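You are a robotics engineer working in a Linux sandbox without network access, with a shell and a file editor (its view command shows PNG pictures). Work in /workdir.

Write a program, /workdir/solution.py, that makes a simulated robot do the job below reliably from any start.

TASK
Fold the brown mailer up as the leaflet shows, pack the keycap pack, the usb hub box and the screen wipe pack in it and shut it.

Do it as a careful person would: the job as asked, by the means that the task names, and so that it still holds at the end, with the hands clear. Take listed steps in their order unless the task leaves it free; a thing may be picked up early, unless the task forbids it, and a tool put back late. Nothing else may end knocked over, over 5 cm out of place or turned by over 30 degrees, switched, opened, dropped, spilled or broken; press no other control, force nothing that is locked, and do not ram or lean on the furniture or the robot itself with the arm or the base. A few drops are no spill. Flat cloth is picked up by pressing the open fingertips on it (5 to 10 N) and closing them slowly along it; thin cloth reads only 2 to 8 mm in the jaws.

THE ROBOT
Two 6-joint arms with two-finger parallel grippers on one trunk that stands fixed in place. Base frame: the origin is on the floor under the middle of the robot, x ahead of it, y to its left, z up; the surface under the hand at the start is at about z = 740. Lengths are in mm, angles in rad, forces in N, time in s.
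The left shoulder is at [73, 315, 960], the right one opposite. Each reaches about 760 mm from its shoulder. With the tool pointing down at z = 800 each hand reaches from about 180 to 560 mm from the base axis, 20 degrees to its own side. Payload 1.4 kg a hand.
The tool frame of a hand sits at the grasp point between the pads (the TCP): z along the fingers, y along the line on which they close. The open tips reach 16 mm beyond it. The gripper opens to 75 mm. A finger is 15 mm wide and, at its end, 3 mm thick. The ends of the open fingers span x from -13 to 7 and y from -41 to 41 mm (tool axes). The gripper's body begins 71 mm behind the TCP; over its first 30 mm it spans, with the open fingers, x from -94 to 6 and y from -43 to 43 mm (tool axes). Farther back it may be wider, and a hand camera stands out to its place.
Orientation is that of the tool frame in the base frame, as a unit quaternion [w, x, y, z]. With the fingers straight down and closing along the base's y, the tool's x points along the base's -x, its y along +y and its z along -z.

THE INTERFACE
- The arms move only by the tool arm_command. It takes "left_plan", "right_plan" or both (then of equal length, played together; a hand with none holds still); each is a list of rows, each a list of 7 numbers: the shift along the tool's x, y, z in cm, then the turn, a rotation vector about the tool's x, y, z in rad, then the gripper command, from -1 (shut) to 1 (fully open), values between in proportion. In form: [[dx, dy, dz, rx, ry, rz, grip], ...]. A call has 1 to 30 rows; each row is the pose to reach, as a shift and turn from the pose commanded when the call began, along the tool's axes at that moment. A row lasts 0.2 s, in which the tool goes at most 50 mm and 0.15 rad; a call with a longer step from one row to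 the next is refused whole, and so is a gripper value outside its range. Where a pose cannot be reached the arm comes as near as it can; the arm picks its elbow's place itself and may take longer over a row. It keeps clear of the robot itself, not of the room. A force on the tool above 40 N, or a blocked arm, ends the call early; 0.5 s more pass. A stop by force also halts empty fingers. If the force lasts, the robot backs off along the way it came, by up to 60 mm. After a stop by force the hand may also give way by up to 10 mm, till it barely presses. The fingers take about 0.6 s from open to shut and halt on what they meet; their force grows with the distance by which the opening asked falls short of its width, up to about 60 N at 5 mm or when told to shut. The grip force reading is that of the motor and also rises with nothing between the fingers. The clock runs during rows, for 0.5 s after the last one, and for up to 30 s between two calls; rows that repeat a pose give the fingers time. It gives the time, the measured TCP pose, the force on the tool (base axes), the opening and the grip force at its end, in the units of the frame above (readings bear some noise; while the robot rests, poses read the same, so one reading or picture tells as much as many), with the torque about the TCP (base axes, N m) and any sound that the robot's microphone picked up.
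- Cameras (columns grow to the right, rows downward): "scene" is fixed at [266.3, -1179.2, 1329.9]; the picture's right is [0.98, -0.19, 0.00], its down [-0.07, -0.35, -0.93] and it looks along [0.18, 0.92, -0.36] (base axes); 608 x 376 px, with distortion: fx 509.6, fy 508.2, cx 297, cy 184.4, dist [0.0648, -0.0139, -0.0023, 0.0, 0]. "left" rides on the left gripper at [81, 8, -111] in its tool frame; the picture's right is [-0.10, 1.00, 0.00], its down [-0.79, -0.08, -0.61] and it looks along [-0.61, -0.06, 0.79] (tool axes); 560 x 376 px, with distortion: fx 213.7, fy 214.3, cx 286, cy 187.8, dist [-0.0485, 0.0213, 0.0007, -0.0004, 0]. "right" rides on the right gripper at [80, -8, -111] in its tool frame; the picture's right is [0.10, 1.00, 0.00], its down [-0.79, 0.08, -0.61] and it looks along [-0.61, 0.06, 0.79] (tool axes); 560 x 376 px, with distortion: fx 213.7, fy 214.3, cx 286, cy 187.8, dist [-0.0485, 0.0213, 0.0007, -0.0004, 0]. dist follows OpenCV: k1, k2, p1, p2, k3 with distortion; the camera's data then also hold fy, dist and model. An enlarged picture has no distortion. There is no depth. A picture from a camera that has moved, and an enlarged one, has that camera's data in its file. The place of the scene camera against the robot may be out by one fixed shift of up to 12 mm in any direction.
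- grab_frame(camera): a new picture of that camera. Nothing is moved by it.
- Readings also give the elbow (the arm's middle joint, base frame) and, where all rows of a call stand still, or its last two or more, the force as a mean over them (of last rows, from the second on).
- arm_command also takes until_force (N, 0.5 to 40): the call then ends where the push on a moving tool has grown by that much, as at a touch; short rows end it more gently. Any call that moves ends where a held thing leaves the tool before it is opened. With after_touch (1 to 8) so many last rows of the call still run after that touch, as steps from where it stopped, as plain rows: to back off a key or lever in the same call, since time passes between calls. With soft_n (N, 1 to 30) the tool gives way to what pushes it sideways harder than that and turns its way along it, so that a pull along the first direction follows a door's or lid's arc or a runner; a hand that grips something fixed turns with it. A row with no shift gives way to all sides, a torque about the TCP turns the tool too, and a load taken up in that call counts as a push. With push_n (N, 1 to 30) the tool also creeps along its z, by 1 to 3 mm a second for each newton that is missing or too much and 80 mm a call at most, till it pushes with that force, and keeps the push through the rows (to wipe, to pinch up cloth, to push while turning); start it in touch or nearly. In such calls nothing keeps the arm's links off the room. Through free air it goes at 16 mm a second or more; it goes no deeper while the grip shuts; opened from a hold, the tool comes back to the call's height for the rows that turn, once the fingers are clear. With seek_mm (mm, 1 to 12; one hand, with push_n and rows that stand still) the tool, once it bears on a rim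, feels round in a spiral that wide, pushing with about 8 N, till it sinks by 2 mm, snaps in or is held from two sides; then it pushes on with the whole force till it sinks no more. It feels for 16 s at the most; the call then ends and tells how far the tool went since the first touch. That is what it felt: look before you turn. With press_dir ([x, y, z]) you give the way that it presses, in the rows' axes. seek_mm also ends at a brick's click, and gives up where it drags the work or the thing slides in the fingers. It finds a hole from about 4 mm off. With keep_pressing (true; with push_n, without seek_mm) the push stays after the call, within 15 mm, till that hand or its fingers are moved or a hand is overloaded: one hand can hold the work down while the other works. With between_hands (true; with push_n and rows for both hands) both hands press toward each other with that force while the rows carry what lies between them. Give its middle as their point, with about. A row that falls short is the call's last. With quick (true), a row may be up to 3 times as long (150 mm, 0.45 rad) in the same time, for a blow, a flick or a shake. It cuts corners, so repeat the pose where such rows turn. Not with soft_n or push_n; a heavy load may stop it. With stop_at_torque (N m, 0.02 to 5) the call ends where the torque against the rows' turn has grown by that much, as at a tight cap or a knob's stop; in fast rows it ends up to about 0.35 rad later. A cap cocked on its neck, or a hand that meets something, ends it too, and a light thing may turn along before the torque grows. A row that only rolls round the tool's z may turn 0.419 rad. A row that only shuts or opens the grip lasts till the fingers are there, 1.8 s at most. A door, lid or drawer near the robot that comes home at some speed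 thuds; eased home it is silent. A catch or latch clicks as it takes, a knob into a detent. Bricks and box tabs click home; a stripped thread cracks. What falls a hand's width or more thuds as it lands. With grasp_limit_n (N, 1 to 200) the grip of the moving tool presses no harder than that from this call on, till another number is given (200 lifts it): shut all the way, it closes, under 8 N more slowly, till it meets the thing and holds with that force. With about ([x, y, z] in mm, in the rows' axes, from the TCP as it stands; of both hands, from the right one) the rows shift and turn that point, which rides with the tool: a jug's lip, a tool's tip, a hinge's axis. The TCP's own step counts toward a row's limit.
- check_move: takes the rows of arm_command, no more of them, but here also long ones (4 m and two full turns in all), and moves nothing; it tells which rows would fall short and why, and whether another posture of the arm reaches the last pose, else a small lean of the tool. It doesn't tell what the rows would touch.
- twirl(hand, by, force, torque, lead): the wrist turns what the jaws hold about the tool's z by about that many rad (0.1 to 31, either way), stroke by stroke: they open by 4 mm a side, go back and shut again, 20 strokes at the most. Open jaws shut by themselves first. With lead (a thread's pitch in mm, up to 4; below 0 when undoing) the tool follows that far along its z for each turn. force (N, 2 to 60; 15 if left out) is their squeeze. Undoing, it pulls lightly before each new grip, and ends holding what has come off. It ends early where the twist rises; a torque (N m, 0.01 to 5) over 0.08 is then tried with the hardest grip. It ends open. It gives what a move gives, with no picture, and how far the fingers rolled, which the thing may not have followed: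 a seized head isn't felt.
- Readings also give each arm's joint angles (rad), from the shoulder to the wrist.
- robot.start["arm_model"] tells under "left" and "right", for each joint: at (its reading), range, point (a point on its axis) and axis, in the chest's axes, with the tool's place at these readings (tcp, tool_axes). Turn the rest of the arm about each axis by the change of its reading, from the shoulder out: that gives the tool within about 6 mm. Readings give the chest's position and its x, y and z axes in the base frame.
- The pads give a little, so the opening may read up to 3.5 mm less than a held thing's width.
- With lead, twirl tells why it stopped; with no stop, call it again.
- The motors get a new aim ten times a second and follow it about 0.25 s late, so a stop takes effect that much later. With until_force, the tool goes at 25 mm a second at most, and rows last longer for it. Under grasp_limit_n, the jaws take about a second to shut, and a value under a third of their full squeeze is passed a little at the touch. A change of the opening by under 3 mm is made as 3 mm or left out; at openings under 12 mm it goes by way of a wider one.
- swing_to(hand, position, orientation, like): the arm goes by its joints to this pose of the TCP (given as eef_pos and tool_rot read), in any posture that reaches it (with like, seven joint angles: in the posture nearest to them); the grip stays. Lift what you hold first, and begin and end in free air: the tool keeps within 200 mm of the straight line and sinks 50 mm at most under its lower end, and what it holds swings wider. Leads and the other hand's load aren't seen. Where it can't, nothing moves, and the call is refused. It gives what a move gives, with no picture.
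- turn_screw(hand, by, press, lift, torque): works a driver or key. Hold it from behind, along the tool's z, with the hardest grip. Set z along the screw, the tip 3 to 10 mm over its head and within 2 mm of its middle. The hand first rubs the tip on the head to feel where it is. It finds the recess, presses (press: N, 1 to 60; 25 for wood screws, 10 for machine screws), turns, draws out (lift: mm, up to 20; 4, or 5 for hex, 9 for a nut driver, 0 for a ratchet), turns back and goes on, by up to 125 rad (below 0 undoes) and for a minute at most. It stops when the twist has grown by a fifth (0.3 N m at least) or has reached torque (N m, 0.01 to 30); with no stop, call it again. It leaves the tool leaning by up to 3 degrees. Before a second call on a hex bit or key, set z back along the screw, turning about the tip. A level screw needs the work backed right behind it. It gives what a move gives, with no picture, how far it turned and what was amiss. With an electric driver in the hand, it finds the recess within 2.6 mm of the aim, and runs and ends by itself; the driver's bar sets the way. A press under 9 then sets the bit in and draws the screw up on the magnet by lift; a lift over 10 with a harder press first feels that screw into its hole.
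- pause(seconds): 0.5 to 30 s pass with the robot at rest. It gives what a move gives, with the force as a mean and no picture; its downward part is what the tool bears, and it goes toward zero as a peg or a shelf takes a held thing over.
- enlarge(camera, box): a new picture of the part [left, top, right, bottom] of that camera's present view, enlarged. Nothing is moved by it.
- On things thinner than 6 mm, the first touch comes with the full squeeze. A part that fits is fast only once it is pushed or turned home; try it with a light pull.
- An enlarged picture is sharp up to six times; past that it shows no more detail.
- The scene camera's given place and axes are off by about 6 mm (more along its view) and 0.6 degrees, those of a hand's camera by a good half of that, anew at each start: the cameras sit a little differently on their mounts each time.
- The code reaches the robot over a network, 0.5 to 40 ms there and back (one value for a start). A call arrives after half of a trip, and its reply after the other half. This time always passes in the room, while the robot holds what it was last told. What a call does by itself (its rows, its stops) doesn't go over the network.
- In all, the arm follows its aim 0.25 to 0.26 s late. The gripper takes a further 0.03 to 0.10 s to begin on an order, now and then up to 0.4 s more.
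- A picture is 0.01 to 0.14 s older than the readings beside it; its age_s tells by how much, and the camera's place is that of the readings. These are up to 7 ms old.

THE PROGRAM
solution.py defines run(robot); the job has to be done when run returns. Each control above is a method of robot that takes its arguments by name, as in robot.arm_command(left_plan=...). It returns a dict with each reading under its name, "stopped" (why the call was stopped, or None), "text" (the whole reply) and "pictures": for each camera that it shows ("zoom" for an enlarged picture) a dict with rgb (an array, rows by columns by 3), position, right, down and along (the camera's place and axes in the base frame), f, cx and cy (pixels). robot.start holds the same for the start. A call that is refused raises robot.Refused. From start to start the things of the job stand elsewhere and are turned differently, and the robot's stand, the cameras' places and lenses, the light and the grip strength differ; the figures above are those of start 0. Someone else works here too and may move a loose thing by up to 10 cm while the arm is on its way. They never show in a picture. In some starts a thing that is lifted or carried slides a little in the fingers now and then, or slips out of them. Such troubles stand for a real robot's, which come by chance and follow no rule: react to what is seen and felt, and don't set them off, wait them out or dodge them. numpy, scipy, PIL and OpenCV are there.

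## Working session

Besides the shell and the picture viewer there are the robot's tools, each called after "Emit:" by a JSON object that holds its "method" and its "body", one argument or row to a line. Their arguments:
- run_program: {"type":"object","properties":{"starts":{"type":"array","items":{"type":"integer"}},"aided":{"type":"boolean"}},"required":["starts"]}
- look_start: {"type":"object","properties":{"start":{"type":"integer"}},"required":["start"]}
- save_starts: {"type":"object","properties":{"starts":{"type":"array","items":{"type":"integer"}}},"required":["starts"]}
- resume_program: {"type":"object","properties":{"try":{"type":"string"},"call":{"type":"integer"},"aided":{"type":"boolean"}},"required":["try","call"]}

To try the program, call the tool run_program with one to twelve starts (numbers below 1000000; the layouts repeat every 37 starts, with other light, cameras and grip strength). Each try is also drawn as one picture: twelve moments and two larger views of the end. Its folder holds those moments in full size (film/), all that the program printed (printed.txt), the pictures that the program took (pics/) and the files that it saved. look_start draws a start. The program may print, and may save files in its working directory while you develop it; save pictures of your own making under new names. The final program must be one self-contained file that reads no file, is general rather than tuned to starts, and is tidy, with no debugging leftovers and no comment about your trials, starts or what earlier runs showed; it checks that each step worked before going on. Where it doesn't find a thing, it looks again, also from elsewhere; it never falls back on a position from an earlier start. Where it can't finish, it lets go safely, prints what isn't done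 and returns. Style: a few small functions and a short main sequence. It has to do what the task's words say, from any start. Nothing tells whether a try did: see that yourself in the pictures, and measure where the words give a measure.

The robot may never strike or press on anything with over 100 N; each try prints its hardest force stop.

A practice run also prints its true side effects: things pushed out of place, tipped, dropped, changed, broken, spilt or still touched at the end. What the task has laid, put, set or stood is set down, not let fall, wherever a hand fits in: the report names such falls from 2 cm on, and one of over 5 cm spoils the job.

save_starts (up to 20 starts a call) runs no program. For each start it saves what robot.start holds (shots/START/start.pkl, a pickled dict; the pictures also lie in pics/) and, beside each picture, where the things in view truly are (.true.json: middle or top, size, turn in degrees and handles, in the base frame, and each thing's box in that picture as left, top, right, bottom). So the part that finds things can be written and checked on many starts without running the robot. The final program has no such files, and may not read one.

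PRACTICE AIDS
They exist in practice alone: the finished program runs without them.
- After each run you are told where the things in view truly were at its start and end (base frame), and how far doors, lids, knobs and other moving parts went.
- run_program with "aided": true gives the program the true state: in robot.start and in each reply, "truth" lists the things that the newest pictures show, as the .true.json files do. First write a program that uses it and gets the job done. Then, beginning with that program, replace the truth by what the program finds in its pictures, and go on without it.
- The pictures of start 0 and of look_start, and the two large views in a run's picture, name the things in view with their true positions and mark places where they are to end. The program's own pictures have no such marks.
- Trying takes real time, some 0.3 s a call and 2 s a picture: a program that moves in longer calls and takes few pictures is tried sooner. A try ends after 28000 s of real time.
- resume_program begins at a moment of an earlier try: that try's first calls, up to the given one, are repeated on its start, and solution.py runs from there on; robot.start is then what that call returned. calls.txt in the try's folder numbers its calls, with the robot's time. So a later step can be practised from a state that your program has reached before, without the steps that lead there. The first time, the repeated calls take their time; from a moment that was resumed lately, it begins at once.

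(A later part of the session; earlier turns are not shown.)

```bash
cd /workdir && ls && cp -r src old/v6 && wc -l src/*.py && cat src/core.py
```

```text
c1.py
c2.py
c3.py
c4.py
c5.py
ctl0.py
dev.py
dry.py
ds.py
e.py
ed.py
fin.sh
fisher.py
go.sh
l.sh
lay.py
ld.py
lib0.py
lt.sh
mc.py
mk.sh
mont.py
mv.py
o.py
o.sh
o2.py
old
opt.py
p1.py
p2.py
pics
pk.py
runs
s.sh
shape.py
shots
solution.py
src
start0
summ.py
t1.py
t10.py
t11.py
t12.py
t13.py
t14.py
t15.py
t16.py
t17.py
t18.py
t19.py
t2.py
t20.py
t21.py
t22.py
t23.py
t24.py
t3.py
t4.py
t5.py
t6.py
t7.py
t8.py
t9.py
v
vis0.py
wg.py
x.py
x0.py
x1.py
x2.py
x3.py
x4.py
x5.py
x6.py
x7.py
x8.py
xa.py
  313 src/core.py
  324 src/job.py
   99 src/model.py
  206 src/see.py
  490 src/steps.py
 1432 total
"""Folds a roll-end mailer, packs three things in it and shuts it."""
import copy
import re
from contextlib import contextmanager, suppress
from itertools import product

import cv2
import numpy as np
from scipy.ndimage import map_coordinates
from scipy.optimize import least_squares
from scipy.spatial.transform import Rotation

TABLE = 740.0
CARD = 3.0
LEFT, RIGHT = 1, -1


class Trouble(Exception):
    """A step could not be done."""


# ---------------------------------------------------------------- geometry

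def sin(degrees):
    return np.sin(np.radians(degrees))


def cos(degrees):
    return np.cos(np.radians(degrees))


def rotation(vector):
    return cv2.Rodrigues(np.array(vector, float))[0]


def rotvec(matrix):
    return Rotation.from_matrix(matrix).as_rotvec()


def about_z(degrees):
    return rotation([0, 0, np.radians(degrees)])


def unit(v):
    return v / np.linalg.norm(v, axis=-1, keepdims=True)


# -------------------------------------------------------------------- arms

LINKS = np.array([[20, 0, 0], [0, 0, 264], [245, 0, 60], [74, 0, 0], [0, 0, 0], [166.3, 0, -44]])
JOINT_AXES = (2, 1, 1, 1, 2, 0)
LOWER = np.array([-2.58, -1.535, -1.535, -1.535, -1.535, -2.059])
UPPER = np.array([2.58, 2.059, 1.483, 1.535, 1.535, 2.059])
FLANGE = np.array([[0, 0, 1.0], [0, 1, 0], [-1, 0, 0]])
STIFFNESS = np.array([80, 80, 80, 10, 10, 10.0])  # N m / rad
FRICTION = np.array([7.7, 11.5, 18, 21, 18, 15]) / 1000  # rad by which a joint trails its command
LOAD_FRICTION = np.array([0, 2, 0, 7, 0, 0]) / 1000  # and for each N m that it bears
SAG = np.array([0, 4, 1, 1, 0, 0]) / 1000
TIP = 16.0
CAMERA = np.array([90, 0, -122])  # the back of a hand's camera in the tool frame
HULL = np.array([CAMERA + (0, 20, 0), CAMERA - (0, 20, 0), *product((6, -94), (-45, 45), (-71, -120))])
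TRUNK = 180.0  # how far ahead a hand's hull must stay to clear the robot's own platform
# Mean and spread (mm, mrad) of the terms by which a hand differs from its readings, as in error_terms.
ERROR_PRIOR = np.array([
    (-2, 8), (0, 8), (-7, 4), (0, 35), (12, 30), (0, 35),  # joint zeros
    (-3, .2), (-1.6, .5), (-.5, .2), (-2.7, 1.4), (-2.2, 1.7), (-2.8, 2.7),  # backlash
    (-1.3, 1), (0, 1.3), (6.7, 1), (3.2, 1), (0, 1), (-.6, 1),  # joint scales
    (1.5, .3), (0, .3), (6.4, 1.5), (6.7, 1.8), (1.7, .1), (1.7, .1),  # bending and play under weight
    (0, 12), (-1, 10), (-2.7, 2), (0, 3), (-15.5, 7),  # seat of the shoulder
    (-1.8, .3), (0, .3), (-1.4, .5), (0, 2.5), (-2, 1),  # seat of the hand
    (-2.5, .1), (-2.7, .1), (-.8, .1)])  # link lengths


def chain(side, q):
    """The tool's place and axes, and each joint's place and axis."""
    p, R, points, axes = np.array([60, 300.0 * side, 960]), np.eye(3), [], []
    for angle, axis, link in zip(q, JOINT_AXES, LINKS):
        points.append(p)
        axes.append(R[:, axis])
        R = R @ rotation(np.eye(3)[axis] * angle)
        p = p + R @ link
    return p, R @ FLANGE, np.array(points), np.array(axes)


def solve_joints(side, p, R):
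    """Joint angles for a tool pose; the arm is left stretched where it cannot reach."""
    wrist = p - 166.3 * R[:, 2] - 44 * R[:, 0] - [60, 300 * side, 960]
    pan = np.arctan2(wrist[1], wrist[0])
    M = rotation([0, 0, -pan]) @ R @ FLANGE.T
    pitch = np.pi / 2 - np.arctan2(M[0, 0], -M[2, 0])
    r, z = np.hypot(*wrist[:2]) - 20 - 74 * np.cos(pitch), wrist[2] + 74 * np.sin(pitch)
    upper, fore = np.linalg.norm(LINKS[1:3], axis=1)
    span = np.clip(np.hypot(r, z), 20, upper + fore - .1)
    shoulder = np.arctan2(r, z) - np.arccos((upper ** 2 + span ** 2 - fore ** 2) / (2 * upper * span))
    elbow = np.arctan2(245, -60) - np.arccos((upper ** 2 + fore ** 2 - span ** 2) / (2 * upper * fore))
    return np.array([pan, shoulder, elbow, pitch - shoulder - elbow,
                     np.arcsin(np.clip(M[1, 0], -1, 1)), np.arctan2(-M[1, 2], M[1, 1])])


def joint_room(q):
    """How far the posture is from a joint's limit or a stretched elbow."""
    return min((q - LOWER).min(), (UPPER - q).min(), q[2] + 1.1)


def statics(side, q):
    """The tool's Jacobian, and the torque of the arm's own weight at each joint."""
    p, R, P, axes = chain(side, q)
    centres = [*(P[1:4] + P[2:5]) / 2, P[4] + 20 * R[:, 2], P[4] + 75 * R[:, 2]]
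    weight = np.zeros(6)
    for n, (centre, mass) in enumerate(zip(centres, (1.47, .98, .47, .4, .55)), 2):
        arm = centre - P[:n]
        weight[:n] += mass * 9.81e-3 * (arm[:, 0] * axes[:n, 1] - arm[:, 1] * axes[:n, 0])
    return np.vstack([np.cross(axes, p - P).T, axes.T]), weight


def error_terms(side, q, drive):
    """Shift and turn of the true hand for one unit of each term of ERROR_PRIOR."""
    p, R, P, _ = chain(side, q)
    J, weight = statics(side, q)
    J, one, none = J / 1000, np.eye(3), np.zeros((3, 3))
    return np.hstack([
        J, J * drive, J * q, (J * weight)[:, 1:5], (J * np.tanh(weight / .05))[:, 3:5],
        np.vstack([one, none]), np.vstack([np.cross(one, p - P[0]).T, one])[:, :2] / 1000,
        np.vstack([R, none]), np.vstack([none, R])[:, :2] / 1000,
        np.vstack([unit(P[2:5] - P[1:4]).T, none])])


def attitude(side, yaw, pitch, roll, tilt=0):
    """Tool axes: camera turned outward by yaw; wrist leant to the camera by pitch, sideways by roll, to the robot by tilt."""
    lean = rotation(np.radians([-side * roll, 0, 0])) @ rotation(np.radians([0, -pitch, 0]))
    return rotation(np.radians([0, -tilt, 0])) @ about_z(-side * yaw) @ lean @ np.diag([-1.0, 1, -1])


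class Aim:
    """Where a hand is to be: the middle of its fingertips, its axes, its opening, and the force and torque it exerts."""

    def __init__(self, tip, axes, width=0.0, push=(0, 0, 0), twist=(0, 0, 0)):
        self.axes, self.width = axes, width
        self.tip, self.push, self.twist = np.array([tip, push, twist], float)

    def but(self, shift=(0, 0, 0), width=None, push=(0, 0, 0)):
        return Aim(self.tip + shift, self.axes, self.width if width is None else width, push)

    def toward(self, other, share):
        turn = rotation(rotvec(other.axes @ self.axes.T) * share)
        return Aim(self.tip + (other.tip - self.tip) * share, turn @ self.axes,
                   self.width + (other.width - self.width) * share, self.push + (other.push - self.push) * share,
                   self.twist + (other.twist - self.twist) * share)

    def way_to(self, other):
        return [self.toward(other, share) for share in np.linspace(.2, 1, 5)]

    def camera(self):
        return self.tip + self.axes @ (CAMERA - (0, 0, TIP))

    def rows_to(self, other, step):
        turn = np.linalg.norm(rotvec(other.axes @ self.axes.T))
        return int(np.ceil(max(1, np.linalg.norm(other.tip - self.tip) / step, turn / (.1 if step < 15 else .2))))


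class Arm:
    """One arm: what it was told, where it truly is, and how to command it past its friction."""

    def __init__(self, side, reading):
        self.side, self.name = side, "left" if side == LEFT else "right"
        self.terms, self.load, self.clicked = ERROR_PRIOR[:, 0].copy(), None, False
        self.certainty = np.diag(ERROR_PRIOR[:, 1] ** -2.0)
        self.read(reading)
        self.restart(self.q, self.width)

    def read(self, reading):
        w, x, y, z = reading[self.name + "_tool_rot"]
        axes = Rotation.from_quat([x, y, z, w]).as_matrix()
        self.q = solve_joints(self.side, np.array(reading[self.name + "_eef_pos"]), axes)
        self.width = reading[self.name + "_width"]

    def restart(self, command, width):
        self.command, self.sent, self.wanted, self.drive = command, command, self.q, np.zeros(6)
        self.aim, self.trim = Aim(self.tip(), self.pose()[1], width), np.zeros(3)

    def present_terms(self):
        drive = np.clip((self.command - self.q) / (FRICTION + [0, .018, 0, .004, 0, 0]), -1, 1)
        return error_terms(self.side, self.q, drive)

    def pose(self):
        p, R = chain(self.side, self.q)[:2]
        error = self.present_terms() @ self.terms
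        return p + error[:3], rotation(error[3:]) @ R

    def tip(self):
        p, R = self.pose()
        return p + TIP * R[:, 2]

    def learn(self, miss, covariance, centre):
        """Improves the error terms from a shift and turn about `centre` by which the hand was seen to be off."""
        terms = self.present_terms()
        terms[:3] += np.cross(terms[3:].T, centre - self.pose()[0]).T
        weighted = terms.T @ np.linalg.inv(covariance + np.diag([.6] * 3 + [.0025] * 3) ** 2)
        self.certainty = self.certainty + weighted @ terms
        self.terms = self.terms + np.linalg.solve(self.certainty, weighted @ miss)

    def joints(self, aim, drive=0):
        p = aim.tip - TIP * aim.axes[:, 2]
        q = solve_joints(self.side, p, aim.axes)
        for _ in range(2):
            error = error_terms(self.side, q, drive) @ self.terms
            q = solve_joints(self.side, p - error[:3], rotation(-error[3:]) @ aim.axes)
        return q

    def reaches(self, *aims):
        for q in map(self.joints, aims):
            p, R = chain(self.side, q)[:2]
            if joint_room(q) < .08 or p[0] + (HULL @ R[0]).min() < TRUNK:
                return False
        return True

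    def bearing(self, point):
        """The yaw at which a tool at this point has its camera toward the shoulder."""
        return np.degrees(np.arctan2(300 - point[1] * self.side, point[0] - 60))

    def eased(self, aim):
        """The aim, with the tool turned to point away from the shoulder as little as is needed to reach it."""
        easy = Aim(aim.tip, attitude(self.side, self.bearing(aim.tip), 55, 0), aim.width, aim.push)
        for share in np.arange(0, .33, .02):
            if joint_room(self.joints(aim.toward(easy, share))) > .05:
                return aim.toward(easy, share)
        raise Trouble(f"the {self.name} arm does not reach")

    def advance(self, aim):
        """Takes the next aim of a path and gives the joint angles and the opening to command for it."""
        q = self.joints(aim.but(self.trim))
        self.drive = np.clip(self.drive + (q - self.wanted) / .003, -1, 1)
        J, weight = statics(self.side, q)
        lead = FRICTION + LOAD_FRICTION * abs(weight) - self.terms[6:12] / 1000
        command = q + self.drive * lead - SAG + J.T @ np.r_[aim.push, aim.twist] / 1000 / STIFFNESS
        self.aim, self.wanted, self.command = aim, q, np.clip(command, LOWER + .01, UPPER - .01)
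        return self.command, aim.width

    def rows(self, commands):
        """The rows for these joint angles and openings, from the pose that was sent last."""
        p0, R0 = chain(self.side, self.sent)[:2]
        rows = []
        for q, width in commands:
            p, R = chain(self.side, q)[:2]
            grip = min(width / 37.5 - 1, 1) if width > 6 else -1
            rows.append([float(v) for v in (*R0.T @ (p - p0) / 10, *rotvec(R0.T @ R), grip)])
        return rows


class Body:
    """Both arms."""

    def __init__(self, robot, arms):
        self.robot, self.arms = robot, arms

    def take(self, reply):
        for arm in self.arms:
            arm.read(reply)
        return reply

    def wait(self, seconds):
        self.take(self.robot.pause(seconds=seconds))

    def go(self, ways, step=8, **options):
        """Leads each arm through its aims in straight lines, at `step` mm a row."""
        paths = {arm: [arm.aim] for arm in ways}
        for aims in zip(*(map(arm.eased, way) for arm, way in ways.items())):
            count = max(path[-1].rows_to(aim, step) for path, aim in zip(paths.values(), aims))
            for path, aim in zip(paths.values(), aims):
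                path += [path[-1].toward(aim, k / count) for k in range(1, count + 1)]
        self.play({arm: [arm.advance(aim) for aim in path[1:]] for arm, path in paths.items()}, options)

    def travel(self, ways):
        """A quick move through free air that eases off at its end."""
        eased = {}
        for arm, (*before, last) in ways.items():
            arm.trim = np.zeros(3)
            eased[arm] = before + [[arm.aim, *before][-1].toward(last, share) for share in (.8, .92, .98, 1)]
        self.go(eased, 30)

    def follow(self, ways, step=6, most=12, repeats=0):
        """Like go, but after each aim makes up for what the hands fell short by, up to `most` mm."""
        for aims in zip(*ways.values()):
            for _ in range(1 + repeats):
                self.go({arm: [aim] for arm, aim in zip(ways, aims)}, step)
                misses = [arm.aim.tip - arm.tip() for arm in ways]
                for arm, miss in zip(ways, misses):
                    arm.trim = np.clip(arm.trim + .7 * miss, -most, most)
                if np.abs(misses).max() < 2:
                    break

    def play(self, commands, options):
        """Sends the commands. A stop for card that slid off a finger is no reason not to go on."""
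        stops, done, count = 0, 0, max(map(len, commands.values()))
        while done < count:
            parts = {arm: commands.get(arm, [(arm.command, arm.aim.width)] * count)[done:done + 30]
                     for arm in self.arms if arm in commands or arm.sent is not arm.command}
            plans = {arm.name + "_plan": arm.rows(part) for arm, part in parts.items()}
            reply = self.take(self.robot.arm_command(quick=True, **plans, **options))
            options = {}
            for arm, part in parts.items():
                arm.sent = part[-1][0]
                arm.clicked |= arm in commands and "click" in reply["text"]
            if not reply["stopped"] and "out of reach" not in reply["text"]:
                done += 30
                continue
            for arm in self.arms:
                if reply["stopped"] or arm.name + " hand out of reach" in reply["text"]:
                    arm.sent = arm.q
            slid = re.search(r"row (\d+).*left the tool", reply["stopped"] or "")
            if not slid or stops > 8 or any(arm.load for arm in commands):
                raise Trouble(reply["stopped"] or "a move fell short")
            stops, done = stops + 1, done + int(slid[1]) - 1
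```

```bash
cd /workdir && cat src/steps.py
```

```text
# ------------------------------------------------------------------ folding

SPRING_BACK = .58  # the share of its deepest fold that a crease keeps, about
EARS = ("back ear", 1), ("front ear", -1)
DWELL = 12  # seconds for which a fold is held so that it sets
# v, z, roll, opening and push of the inner finger as it takes a side wall over and down
RAISE_PATH = (120, 100, 32, 75, -1, 0), (80, 104, 30, 75, -1, -.5)
ROLL_PATH = ((53, 90, 30, 75, -1, -1.5), (42, 70, 22, 66, 0, -2),
             (46, 45, 8, 54, 1, -1.5), (50, 25, 3, 48, 1, 0), (58, 15, 0, 40, 0, 0), (70, 15, 0, 27, 0, 0), (80, 16, 0, 16, 0, 0))
# angles of the lid and of its tuck flap, and the push on the flap and along it, as the lid comes down
SHUT_PATH = ((5, 90, 3.3, 0, 40), (16, 93, 3.3, .5), (27, 96, 3.3, .8), (38, 102, 3.3, 1.4), (49, 108, 3.3, 1.9),
             (57, 109, 3.3, 1.9), (63, 109, 3, 1.9), (69, 106, 2.5, 1.9))


def overfold(hand, crease, fold, least, first, most, place=LOOKOUT):
    """Folds a crease farther and farther past its place till it springs back to no less than `least`."""
    folds, top, hand.job.unsure = hand.job.mailer.folds, first, [crease]
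    for _ in range(4):
        if folds[crease] >= least:
            return
        fold(top)
        folds[crease] = SPRING_BACK * top
        hand.look(crease, place=place)
        if folds[crease] < .4 * top:
            break
        top = min(most, top * (least + 3) / folds[crease])
    if folds[crease] < least - 4:
        raise Trouble(f"the {crease} crease stays at {folds[crease]:.0f} degrees")


def at_back(hand, angle, bend=1.0, inward=1.0, out=0):
    """The open fingers astride the lid's wing, the far one behind it, as the back wall stands at this angle."""
    def by_angle(*values):
        return np.interp(angle, (10, 40, 80, 100, 125, 155), values)
    lean, along = by_angle(-2, 8, 20, 15, 5, 5), angle + 4 * bend
    slope, overlap = max(lean, angle + 7 * bend - 90), min(16, 70 * sin(min(hand.job.mailer.folds["back"], 90)) - 4)
    edge = folded(("wing", LEFT), (216.3 + out, 100 + .37 * out, 0), 4 * bend, 7 * bend, angle)
    edge += overlap * np.array([sin(slope), 0, -cos(slope)])
    point = edge + (folded("lid", (152, 79, -2), 7, angle) - edge) * by_angle(0, 0, 0, 0, 1, 1)
    inward, onward = by_angle(5, 3, 1.5, 1.5, 1, 0) * inward, by_angle(1.5, 1.5, 1.2, 1.2, 1.8, 4.5) * bend
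    du, dz = arc_push(along, inward, onward)
    return hand.at(point, (by_angle(62, 65, 85, 95, 107, 107), by_angle(36, 36, 42, 48, 56, 56), -lean), 70,
                   (du, -inward * by_angle(.37, .2, 0, 0, 0, 0), dz), 1)


def arc_push(angle, inward, onward):
    """Level and upward part of a push toward the hinge of a panel at this angle and around it."""
    return -inward * cos(angle) - onward * sin(angle), onward * cos(angle) - inward * sin(angle)


def pry(hand, at_edge, inward, onward, top):
    """Lifts a flat panel by a finger pad pressed on its edge, and holds it up so that it then stays off the table."""
    hand.travel(at_edge(0, 0, 0, 10).but((0, 0, 25)))
    hand.go(at_edge(0, 0, 0, 8), at_edge(0, 0, -3, 8), step=5)
    hand.trim[2] = (hand.tip() - hand.aim.tip)[2]
    hand.go(at_edge(0, 0, -.5, 8), at_edge(0, 2, -1, 0), *[at_edge(0, 4, -1, 0)] * 2, step=5)
    way = unit(hand.aim.push * (1, 1, 0))
    hand.trim += way * np.clip((hand.tip() - hand.aim.tip) @ way, 0, 8)
    hand.go(*[at_edge(0, *push, 0) for push in ((1.5, -4), (1.5, -4), (inward, -4), (inward, -2), (inward, 0))])
    hand.go(*[at_edge(angle, inward, onward * min(1, angle / 12), 0) for angle in np.linspace(2, top, 8)], step=4)
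    hand.job.wait(8)
    hand.go(at_edge(.75 * top, inward, onward, 0), at_edge(.55 * top, inward / 2, 0, 0), at_edge(.5 * top, 0, 0, 0),
            at_edge(.5 * top, 0, 0, 18), step=5)


def lift_back(hand):
    def at_edge(angle, inward, onward, out, pitch=None):
        bend = min(.65 * angle, 10)
        edge = folded(("wing", LEFT), (216.3 + out, 100 + .37 * out, 0), .6 * bend, bend, angle) + (0, 0, 3)
        du, dz = arc_push(angle + bend / 2, inward, onward)
        return hand.at(edge, (66, pitch or least_pitch, 5, min(angle + bend, 32)), 66, (du, -.37 * inward, dz), 1)
    least_pitch = next((pitch for pitch in (26, 30, 34) if hand.reaches(at_edge(0, 0, 0, 10, pitch).but((0, 0, 25)))), 38)
    pry(hand, at_edge, 5, 1.2, 42)
    hand.job.mailer.folds["back"] = 18
    hand.look("back")


def push_back(hand, top):
    """Takes the lid's wing between the open fingers and pushes the back wall up to this angle."""
    rest = hand.job.mailer.folds["back"]
    hand.travel(at_back(hand, .88 * rest, 0, 0, 30).but((0, 0, 40 * cos(rest))))
    hand.go(at_back(hand, .88 * rest, 0, 0, 20), at_back(hand, .88 * rest, 0, 0), *[at_back(hand, rest, 0)] * 2,
            *[at_back(hand, angle) for angle in np.linspace(rest + 10, top, 10)], step=9)


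def fold_back(hand, top):
    push_back(hand, top)
    hand.follow(*[at_back(hand, top)] * 3, most=10)
    hand.job.wait(DWELL)
    hand.trim[:] = 0
    hand.go(*[at_back(hand, angle) for angle in np.linspace(top, .72 * top, 6)], at_back(hand, .6 * top, .3, 0),
            at_back(hand, .5 * top, 0, 0, 5), at_back(hand, .5 * top, 0, 0, 40), step=10)


def raise_back(job):
    """Raises the back wall half way, so that the lid is clear of the table."""
    hand, folds = job.hand(LEFT), job.mailer.folds
    place_mailer(job, job.first_site)
    with hand.other.holding((-5, 35, 6), (90, 28, -12), (2, 0, -20)):
        if folds["back"] < 5:
            lift_back(hand)
        if folds["back"] < 5:
            raise Trouble("the lid did not come off the table")
        overfold(hand, "back", lambda top: fold_back(hand, top), 33, 72, 74)


def stand_back(job):
    hand = job.hand(LEFT)
    place_mailer(job, np.minimum(job.site, (job.mailer.place[0], 0, 0)))
    with hand.other.holding((0, 178, 6), (90, 35, 0), (0, 0, -20), 70, 70):
        overfold(hand, "back", lambda top: fold_back(hand, top), 82, 149, 153)


def at_front(hand, angle, inward, onward, out, overlap):
    """The open fingers astride the front wall's edge, the near one `overlap` behind it."""
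    lean = np.interp(angle, (100, 140), (-10, -18))
    slope, (du, dz) = max(lean, angle - 90), arc_push(angle, inward, onward)
    point = folded("front", (-119 - out, 42, 0), angle) - overlap * np.array([sin(slope), 0, cos(slope)])
    return hand.at(point, (90, np.interp(angle, (20, 90), (25, 38)), lean), 36, (-du, 0, dz), -1)


def tip_up(hand):
    """Lifts the blank by its upright lid while the front wall is held flat, which bends that wall's crease."""
    def on_wing(rise, pull=0.0):
        return hand.at((113 * cos(rise) - 48, 96, 120 + 113 * sin(rise)), (90, 45, 0), 0, (0, 0, pull))
    push_back(hand, 80)
    hand.go(*[on_wing(9)] * 4, *[on_wing(rise, 3) for rise in range(12, 65, 4)], step=9)
    hand.job.wait(8)
    hand.go(on_wing(45, 2), on_wing(35, 1), on_wing(25))
    hand.go(*[at_back(hand, angle, bend, 0, out).but(hand.job.mailer.axes @ (-8, 0, 38))
              for angle, bend, out in ((80, .5, 0), (65, 0, 0), (60, 0, 5), (60, 0, 45))])
    hand.job.mailer.folds.update(front=20, back=42)


def fold_front(hand, top):
    def at_wall(angle, inward=1, onward=1.0, out=0):
        return at_front(hand, angle, inward * np.interp(angle, (20, 60, 100), (7, 2, 0)),
                        onward * np.interp(angle, (20, 125, 150), (4, 3.5, 7)), out, min(12, 62 * sin(rest) - 3))
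    rest = hand.job.mailer.folds["front"]
    hand.travel(at_front(hand, rest, 0, 0, 16, 0).but((0, 0, 15)))
    hand.go(at_wall(rest, 0, 0, 10), at_wall(rest, 0, 0), at_wall(rest, 1, 0), at_wall(rest, 1, .25), step=5)
    hand.go(*[at_wall(angle) for angle in np.linspace(rest + 10, top, 12)], step=4)
    hand.job.wait(DWELL)
    hand.go(*[at_wall(angle, 0, .25) for angle in np.linspace(top, .6 * top, 6)],
            at_wall(.48 * top, 0, 0, 2), at_wall(.5 * top, 0, 0, 35), step=6)


def stand_front(job):
    hand, folds = job.hand(RIGHT), job.mailer.folds
    place_mailer(job, np.array([max(365, job.table_edge + 100), 0, 0]))
    if folds["front"] < 12:
        with hand.holding((-71, 15, 6), (90, 22, -7), (0, 0, -22)):
            tip_up(hand.other)
        hand.look("front", "back")
    if folds["front"] < 12:
        raise Trouble("the front wall did not come off the table")
    with hand.other.holding((22, 25, 6), (75, 30, 22), (-5, 0, -22)):
        overfold(hand, "front", lambda top: fold_front(hand, top), 79, 141, 144)


def holding_front(hand):
    hand.look()
    return hand.holding((-56.5, 52, 43), (90, 35, 0), (0, 0, -18), 44, aside=-58 * cos(hand.job.mailer.folds["front"]))


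def holding_side(hand):
    return hand.holding((-10, 91.5, 70), (0, 20, 33), (0, 0, -14))


def fold_ear(hand, name, end):
    """Sweeps an ear inward with the shut fingers; `end` is 1 at the back and -1 at the front."""
    def at_ear(angle, reach=37, z=None):
        point = (end * (57.5 - reach * sin(angle) + 5 * cos(angle)), 90 + reach * cos(angle) + 5 * sin(angle),
                 z or np.interp(angle, (50, 110), (25, 33)))
        return hand.at(point, (11, np.interp(angle, (10, 100), (10, 50)), 41) if end > 0 else (90, 50, 0))
    hand.travel(at_ear(50, 75, 100), *[at_ear(angle, 75, 45) for angle in (50, 10, -35)])
    hand.follow(*map(at_ear, np.linspace(-35, 151 + 7 * end, 12)))
    hand.check_free()
    hand.job.wait(DWELL)
    hand.go(*map(at_ear, (125, 105, 85, 60)), at_ear(50, 75, 50), at_ear(50, 75, 100), step=10)
    hand.job.mailer.folds[name, hand.side] = 85


def fold_ears(job, side):
    hand, folds = job.hand(side), job.mailer.folds
    job.unsure = [(name, side) for name, _ in EARS]
    with holding_front(hand.other):
        for name, end in EARS:
            if folds[name, side] < 45:
                fold_ear(hand, name, end)
        hand.look(*job.unsure)
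        if min(map(folds.get, job.unsure)) < 45:
            raise Trouble("an ear still sticks out")


def lean_lid(hand):
    """Pinches the lid, stands the back wall upright and leans the lid back, so that the side walls pass its wings."""
    def at_lid(lid, back, width=0, v=84, pull=0.0):
        return hand.at(folded("lid", (148, v, 1.5), lid, back), (90, 62, 0, lid + back - 90), width, (-pull, 0, 0))
    rest = [hand.job.mailer.folds[name] for name in ("lid", "back")]
    hand.travel(at_lid(*rest, 40, 175).but((-30, 0, 40)), at_lid(*rest, 40, 155))
    hand.follow(at_lid(*rest, 40, 135), at_lid(*rest, 40), step=10)
    hand.go(*[at_lid(*rest)] * 3)
    hand.follow(at_lid(rest[0], 92, pull=1), at_lid(-10, 92, pull=2.5), at_lid(-27, 92, pull=3), step=4, most=8)
    hand.job.wait(4)
    hand.go(at_lid(-18, 92, pull=2), at_lid(-9, 92, pull=.5), *[at_lid(-9, 90, 30)] * 3, at_lid(-9, 90, 30, 160))
    hand.look("back", "lid")


def tip_sideways(hand):
    """Rolls the box by its front wall onto the far side wall, which bends that wall's crease."""
    def rolled(angle):
        turn = rotation(np.radians(angle) * hand.side * hand.job.mailer.axes[:, 0])
        return Aim(hinge + turn @ (hold.tip - hinge) + (0, hand.side * angle, 0), turn @ hold.axes, 0, (0, 0, -1))
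    hold, hinge = hand.aim, hand.job.mailer.world((0, -93.3 * hand.side, 0))
    hand.other.rest()
    hand.go(*map(rolled, np.linspace(0, 47, 11)))
    hand.job.wait(8)
    hand.go(*map(rolled, np.linspace(47, 4, 10)))
    hand.follow(rolled(2), rolled(0), most=5)
    hand.go(rolled(0).toward(hold, .4), hold)


def raise_side(hand):
    """Gets the shut fingers under the side wall's edge and lifts it half way."""
    def edge(angle):
        return folded(("inner", LEFT), (-5, 224.5, 0), folds["inner", hand.side], folds["top", hand.side], angle)

    def under_edge(angle, inward=1, onward=1, out=0):
        point = edge(angle) + (0, 3 + out, 0) - min(18, edge(rest)[2] - 5) * np.array([0, cos(63), sin(63)])
        return hand.at(point, (0, 35, 38), 0, (0, *arc_push(angle, inward, onward)))
    folds = hand.job.mailer.folds
    rest = folds["outer", hand.side]
    if edge(rest)[2] < 15:
        raise Trouble("the side wall did not come off the table")
    hand.travel(under_edge(rest + 10, 0, 0, 30).but((0, 0, 20)))
    hand.follow(under_edge(rest, 0, 0, 20), under_edge(rest, 0, 0, 5), under_edge(rest, 0, 0), most=8)
    hand.go(*[under_edge(angle) for angle in np.linspace(rest, 45, 3)], step=5)
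    hand.trim[:] = 0


def roll_side(hand):
    """Rolls the side wall up, over the ears and down into the box."""
    def aims(*path):
        return [hand.at((np.interp(z, (25, 88), (11, 2)), v, z), (0, 43, roll), width, (0, *push), -1)
                for v, z, roll, width, *push in path]
    folds = hand.job.mailer.folds
    if folds["top", hand.side] + folds["inner", hand.side] < 40:
        raise_side(hand)
    else:
        hand.travel(*aims((170, 110, 32, 75, 0, 0)))
    for path in (RAISE_PATH, ROLL_PATH):
        hand.go(*aims(*path), step=5)
        hand.check_free()


def latch_side(hand):
    """Presses on the double wall with the palm while the fingers close it, so that its tabs drop into their slots."""
    def astride(z, width, force=0):
        aim = hand.at((22, 89.8 - max(0, width - 10) / 4, z), (0, 44, 0), width, (0, 0, -force))
        aim.twist = np.cross(aim.push, 63 * aim.axes[:, 2])
        return aim

    def press(force, width=15, then=15):
        hand.go(*[astride(23, 15)] * 3, *[astride(19, width)] * 4,
                *[astride(15, width, share * force) for share in np.linspace(0, 1, 9)], step=4)
        hand.go(*[astride(15, then, share * force) for share in (1, 1, 1, 1, 1, .7, .3, 0, 0)])
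    for tries in range(8):
        if not hand.clicked and not hand.other.clicked:
            hand.other.lean_wall(3 + .4 * tries)  # else the top of the double wall lands on the front wall's edge
        if not hand.clicked:
            press(17 + .6 * tries, *((9.6, 9.6) if tries % 2 else (15, 8)))
            press(18)
    if not hand.clicked:
        raise Trouble("the tabs did not click")
    press(20)
    hand.go(astride(24, 30), astride(40, 30), astride(85, 30).but((-19, 0, 0)), astride(100, 30).but((-19, 40 * hand.side, 0)))


def fold_side(job, side):
    hand, folds = job.hand(side), job.mailer.folds
    job.unsure = [(name, side) for name in ("outer", "top", "inner")]
    if hand.clicked:
        return folds.update(dict.fromkeys(job.unsure, 90))
    with holding_front(hand.other):
        for ears in ([], EARS):
            if folds["outer", side] < 10:
                for ear in ears:
                    fold_ear(hand, *ear)
                tip_sideways(hand.other)
                hand.look(("outer", side))
        if folds["back"] < 83 or folds["back"] + folds["lid"] > 92:
            lean_lid(hand)
        roll_side(hand)
        folds.update({(name, side): 90 for name in ("outer", "top", "inner", "front ear", "back ear")}, front=90, back=89)
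        latch_side(hand)


def fold_tuck(job):
    """Pinches the tuck flap from the side and rolls it over, which also leans the lid back."""
    def at_flap(angle, lid, width=0, v=58):
        return hand.at(folded("tuck", (247.5, v, 1.5), angle, lid, 89), (90, 65, 0, angle + lid - 1), width)

    def fold(top):
        rest, lid, end = folds["tuck"], folds["lid"], max(60, .57 * top)
        hand.travel(at_flap(rest, lid, 40, 150).but((-50, 0, 20)), at_flap(rest, lid, 40, 110))
        hand.follow(at_flap(rest, lid, 40, 90), at_flap(rest, lid, 40), step=10)
        hand.go(*[at_flap(rest, lid)] * 3,
                *[at_flap(angle, min(lid, (angle - 30) / (top - 30) * (74 - top))) for angle in np.linspace(rest, top, 12)])
        job.wait(5)
        hand.go(*[at_flap(*each) for each in np.linspace((top, 74 - top), (end, -18), 5)],
                *[at_flap(end, -18, 30)] * 2, at_flap(end, -18, 30, 130))
    hand, folds = job.hand(LEFT), job.mailer.folds
    with holding_front(hand.other):
        overfold(hand, "tuck", fold, *((57, 115, 130) if folds["wing", LEFT] < 30 else (46, 78, 80)))


def fold_wing(job, side):
    """Sweeps a wing of the lid inward and squeezes it against the lid."""
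    def at_wing(angle, push=0.0, reach=43):
        point = folded(("wing", LEFT), (161.6, 82.3 + reach, -2.5), angle, folds["lid"] + 2 * push * cos(angle), 90)
        return hand.at(point, (88, 60, 0, folds["lid"] - 2), 50, (-push * cos(angle), -push * sin(angle), 0), -1)

    def squeeze(gap, behind=0, v=48):
        return hand.at(folded("lid", (159, v, -behind), folds["lid"], 90), (88, 67, 0, folds["lid"] - 2), gap, finger=1)

    def fold(top):
        rest = folds["wing", side]
        hand.travel(at_wing(60, 0, 110), at_wing(rest - 20, 0, 80))
        hand.follow(at_wing(rest - 25), *[at_wing(angle, min(3, (angle - rest) / 5)) for angle in np.linspace(rest + 5, 125, 7)],
                    most=15)
        hand.trim[:] = 0
        hand.go(squeeze(35), squeeze(25), *[squeeze(12)] * 2, step=6)
        job.wait(.5 + (top - 150) / 2)
        hand.go(squeeze(20, 0, 53), squeeze(28, 0, 60), squeeze(36, 2, 66), squeeze(44, 4, 72), squeeze(52, 6, 78),
                squeeze(62, 8, 86), *[squeeze(75, 10, 95)] * 2, squeeze(75, 10, 150))
        hand.check_free()
    hand, folds = job.hand(side), job.mailer.folds
    with holding_front(hand.other):
        overfold(hand, ("wing", side), fold, 80, 150, 180, FRONT_LOOKOUT)


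def fold_flaps(job):
    folds = job.mailer.folds
    if folds["tuck"] < 42:
        fold_tuck(job)
    for side in (LEFT, RIGHT):
        if folds["wing", side] < 76:
            fold_wing(job, side)


# ------------------------------------------------------ packing and shutting

PACKING_WAYS = (-38, -38, 3), (19, 6.5, 9), (56, 48.5, 11)


def put_in(job, pack, first, last, hover):
    """Lowers the pack into the box `first` to the left of its middle, and slides it up to its neighbour, to `last`."""
    def at_place(v, above, back=0):
        aim = hand.at((4, v * hand.side, CARD + GRIP_HEIGHT + hover + above), (0, min(pitch, 36), -.27 * v * hand.side))
        return aim.but(-back * aim.axes[:, 2])
    for tries_left in (2, 1, 0):
        if any(is_packed(pack, job.mailer, view) for view in job.look()):
            return
        if not tries_left:
            raise Trouble(f"the {pack.name} does not stay in the box")
        hand, pitch = take(job, pack, PACKING_PITCHES)
        with holding_side(hand.other):
            hand.go(hand.aim.but((0, 0, 40)), step=10)
            hand.trim[:] = 0
            hand.go(*[hand.at(point, (0, min(pitch, 36), 0)) for point in ((-20, 210, 100), (-48, 145, 105))],
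                    at_place(first, 22, 85), at_place(first, 22, 45), step=16)
            hand.follow(at_place(first, 12, 20), at_place(first, 10), most=8)
            hand.follow(at_place(first, 0), at_place(last, 0), step=3, most=10, repeats=2)
            release(hand, 6)
            pack.put(*job.mailer.world((4, last, 0))[:2], job.mailer.place[2])
            hand.go(*[at_place(last, *each).but(width=hand.aim.width) for each in ((10, 10), (10, 110))])


def lower_lid(hand):
    """Pulls the lid down by its tuck flap, which is kept bent so that it goes in behind the front wall."""
    def at_flap(lid, tuck, inward=0.0, along=0.0, reach=38, off=0):
        tilt = max(0, lid - 25)
        point = folded("tuck", (229.5 + reach, 15, -off), tuck, lid, 91) + (0, 0, 3.5 * cos(tilt))
        push = (-inward * cos(lid + tuck) - along * cos(lid), 0, -inward * sin(lid + tuck) - along * sin(lid))
        return hand.at(point, (90, 30, 0, tilt), 46, push, -1)

    def on_lid(lid, tilt, force):
        return hand.at(folded("lid", (195.6, 15, 0), lid, 91) + (0, 0, 3.5), (90, 30, 0, tilt), 50, (0, 0, -force), 1)
    rest = np.array([hand.job.mailer.folds[name] for name in ("lid", "tuck")])
    hand.travel(hand.at((0, 170, 225), (90, 30, 0), 46), at_flap(*rest, off=25))
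    hand.follow(at_flap(*rest, reach=42, off=5), at_flap(*rest, 1, 0, 42), at_flap(*rest + (8, 15), 3, -.8, 41),
                *[at_flap(*each) for each in SHUT_PATH if each[0] > rest[0] + 8], most=10)
    hand.trim[:] = 0
    hand.go(on_lid(70, 35, 2), on_lid(78, 15, 3), on_lid(87, -3, 3), step=4)
    hand.go(hand.aim.but((0, 0, 25)), step=6)


def shut(job):
    hand, folds, job.unsure = job.hand(LEFT), job.mailer.folds, ["lid", "tuck"]
    job.look("tuck")
    if folds["lid"] < 10:
        fold_flaps(job)
    with holding_side(hand.other):
        if folds["lid"] < 60:
            lower_lid(hand)
        press = hand.at((-30, 15, 69), (90, 30, 0), 20)
        hand.go(press.but((0, 0, 30)), press, press.but(push=(0, 0, -5)), step=6)
        job.wait(DWELL)
        hand.go(press, press.but((0, 0, 40)), step=4)
    folds.update(lid=90, tuck=90)
    job.look("lid", place=LOW_LOOKOUT)
    if folds["lid"] < 85:
        raise Trouble("the lid stands open")


# ------------------------------------------------------------------ the job

def let_go(job):
    """Eases off and draws the hands out, the one that holds the mailer last; a pack is put back where it lay."""
    for hand in sorted(job.arms, key=lambda hand: hand is job.holder):
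        pack, hand.load = hand.load, None
        hand.restart(hand.sent, hand.aim.width)
        carries, width = pack and hand.width > pack.size[1] - 6, min(75, hand.width + 20)
        aim = hand.aim.but(width=0 if carries else width)
        backs = [aim.but((0, 0, 70 - back) - back * aim.axes[:, 2]) for back in (55, 35, 15, 0) if hand is not job.holder]
        back = next(filter(hand.reaches, backs), aim.but((0, 0, 50)))
        with suppress(Trouble):
            if aim.tip[2] < TABLE + 190:
                hand.go(*[hand.aim] * 3, *[aim] * 3, back, hand.above(back, max(0, TABLE + 170 - back.tip[2])))
            if carries:
                hand.go(hand.grasp.but((0, 0, 100), 0), hand.grasp.but(width=0), *[hand.grasp] * 3, hand.above(hand.grasp, 120))
            hand.go(hand.aim, grasp_limit_n=200)
        p, R = chain(hand.side, hand.sent)[:2]
        with suppress(job.robot.Refused):
            job.take(job.robot.swing_to(hand=hand.name, position=p.tolist(),
                                        orientation=np.roll(Rotation.from_matrix(R).as_quat(), 1).tolist()))
        hand.restart(hand.sent, hand.aim.width)
    job.holder = None


def look_again(job):
    """Looks at what was last worked on; a mailer that is not where it was is searched for."""
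    try:
        job.look(*job.unsure)
    except Trouble:
        job.search(job.mailer)
        job.look(*job.unsure)


def attempt(job, step, *arguments):
    """Does a step; where it goes wrong, lets go, looks and begins it again."""
    for tries_left in (3, 2, 1, 0):
        try:
            if tries_left < 3 and step is not survey:
                look_again(job)
            return step(job, *arguments)
        except (Trouble, job.robot.Refused):
            let_go(job)
            if not tries_left:
                raise


def steps(job):
    return [("find the things", survey),
            *[("set the packs aside", make_room, pack) for pack in job.packs],
            ("raise the lid", raise_back),
            ("stand the front wall up", stand_front),
            ("stand the back wall up", stand_back),
            *[("fold the ears in", fold_ears, side) for side in (LEFT, RIGHT)],
            *[("roll the side walls in", fold_side, side) for side in (RIGHT, LEFT)],
            ("fold the lid's flaps", fold_flaps),
            *[(f"pack the {pack.name}", put_in, pack, *way) for pack, way in zip(job.packs, PACKING_WAYS)],
            ("shut the lid", shut)]


def run(robot):
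    job = Job(robot)
    undone = steps(job)
    try:
        while undone:
            attempt(job, *undone[0][1:])
            undone.pop(0)
        print("The mailer is folded, packed and shut.")
    except (Trouble, robot.Refused) as trouble:
        print(f"Stopped, as {trouble}. Not done:", ", ".join(dict.fromkeys(name for name, *_ in undone)))
    with suppress(Trouble, robot.Refused):
        job.travel({hand: [hand.at(*REST, 75, frame=BENCH)] for hand in job.arms})
```

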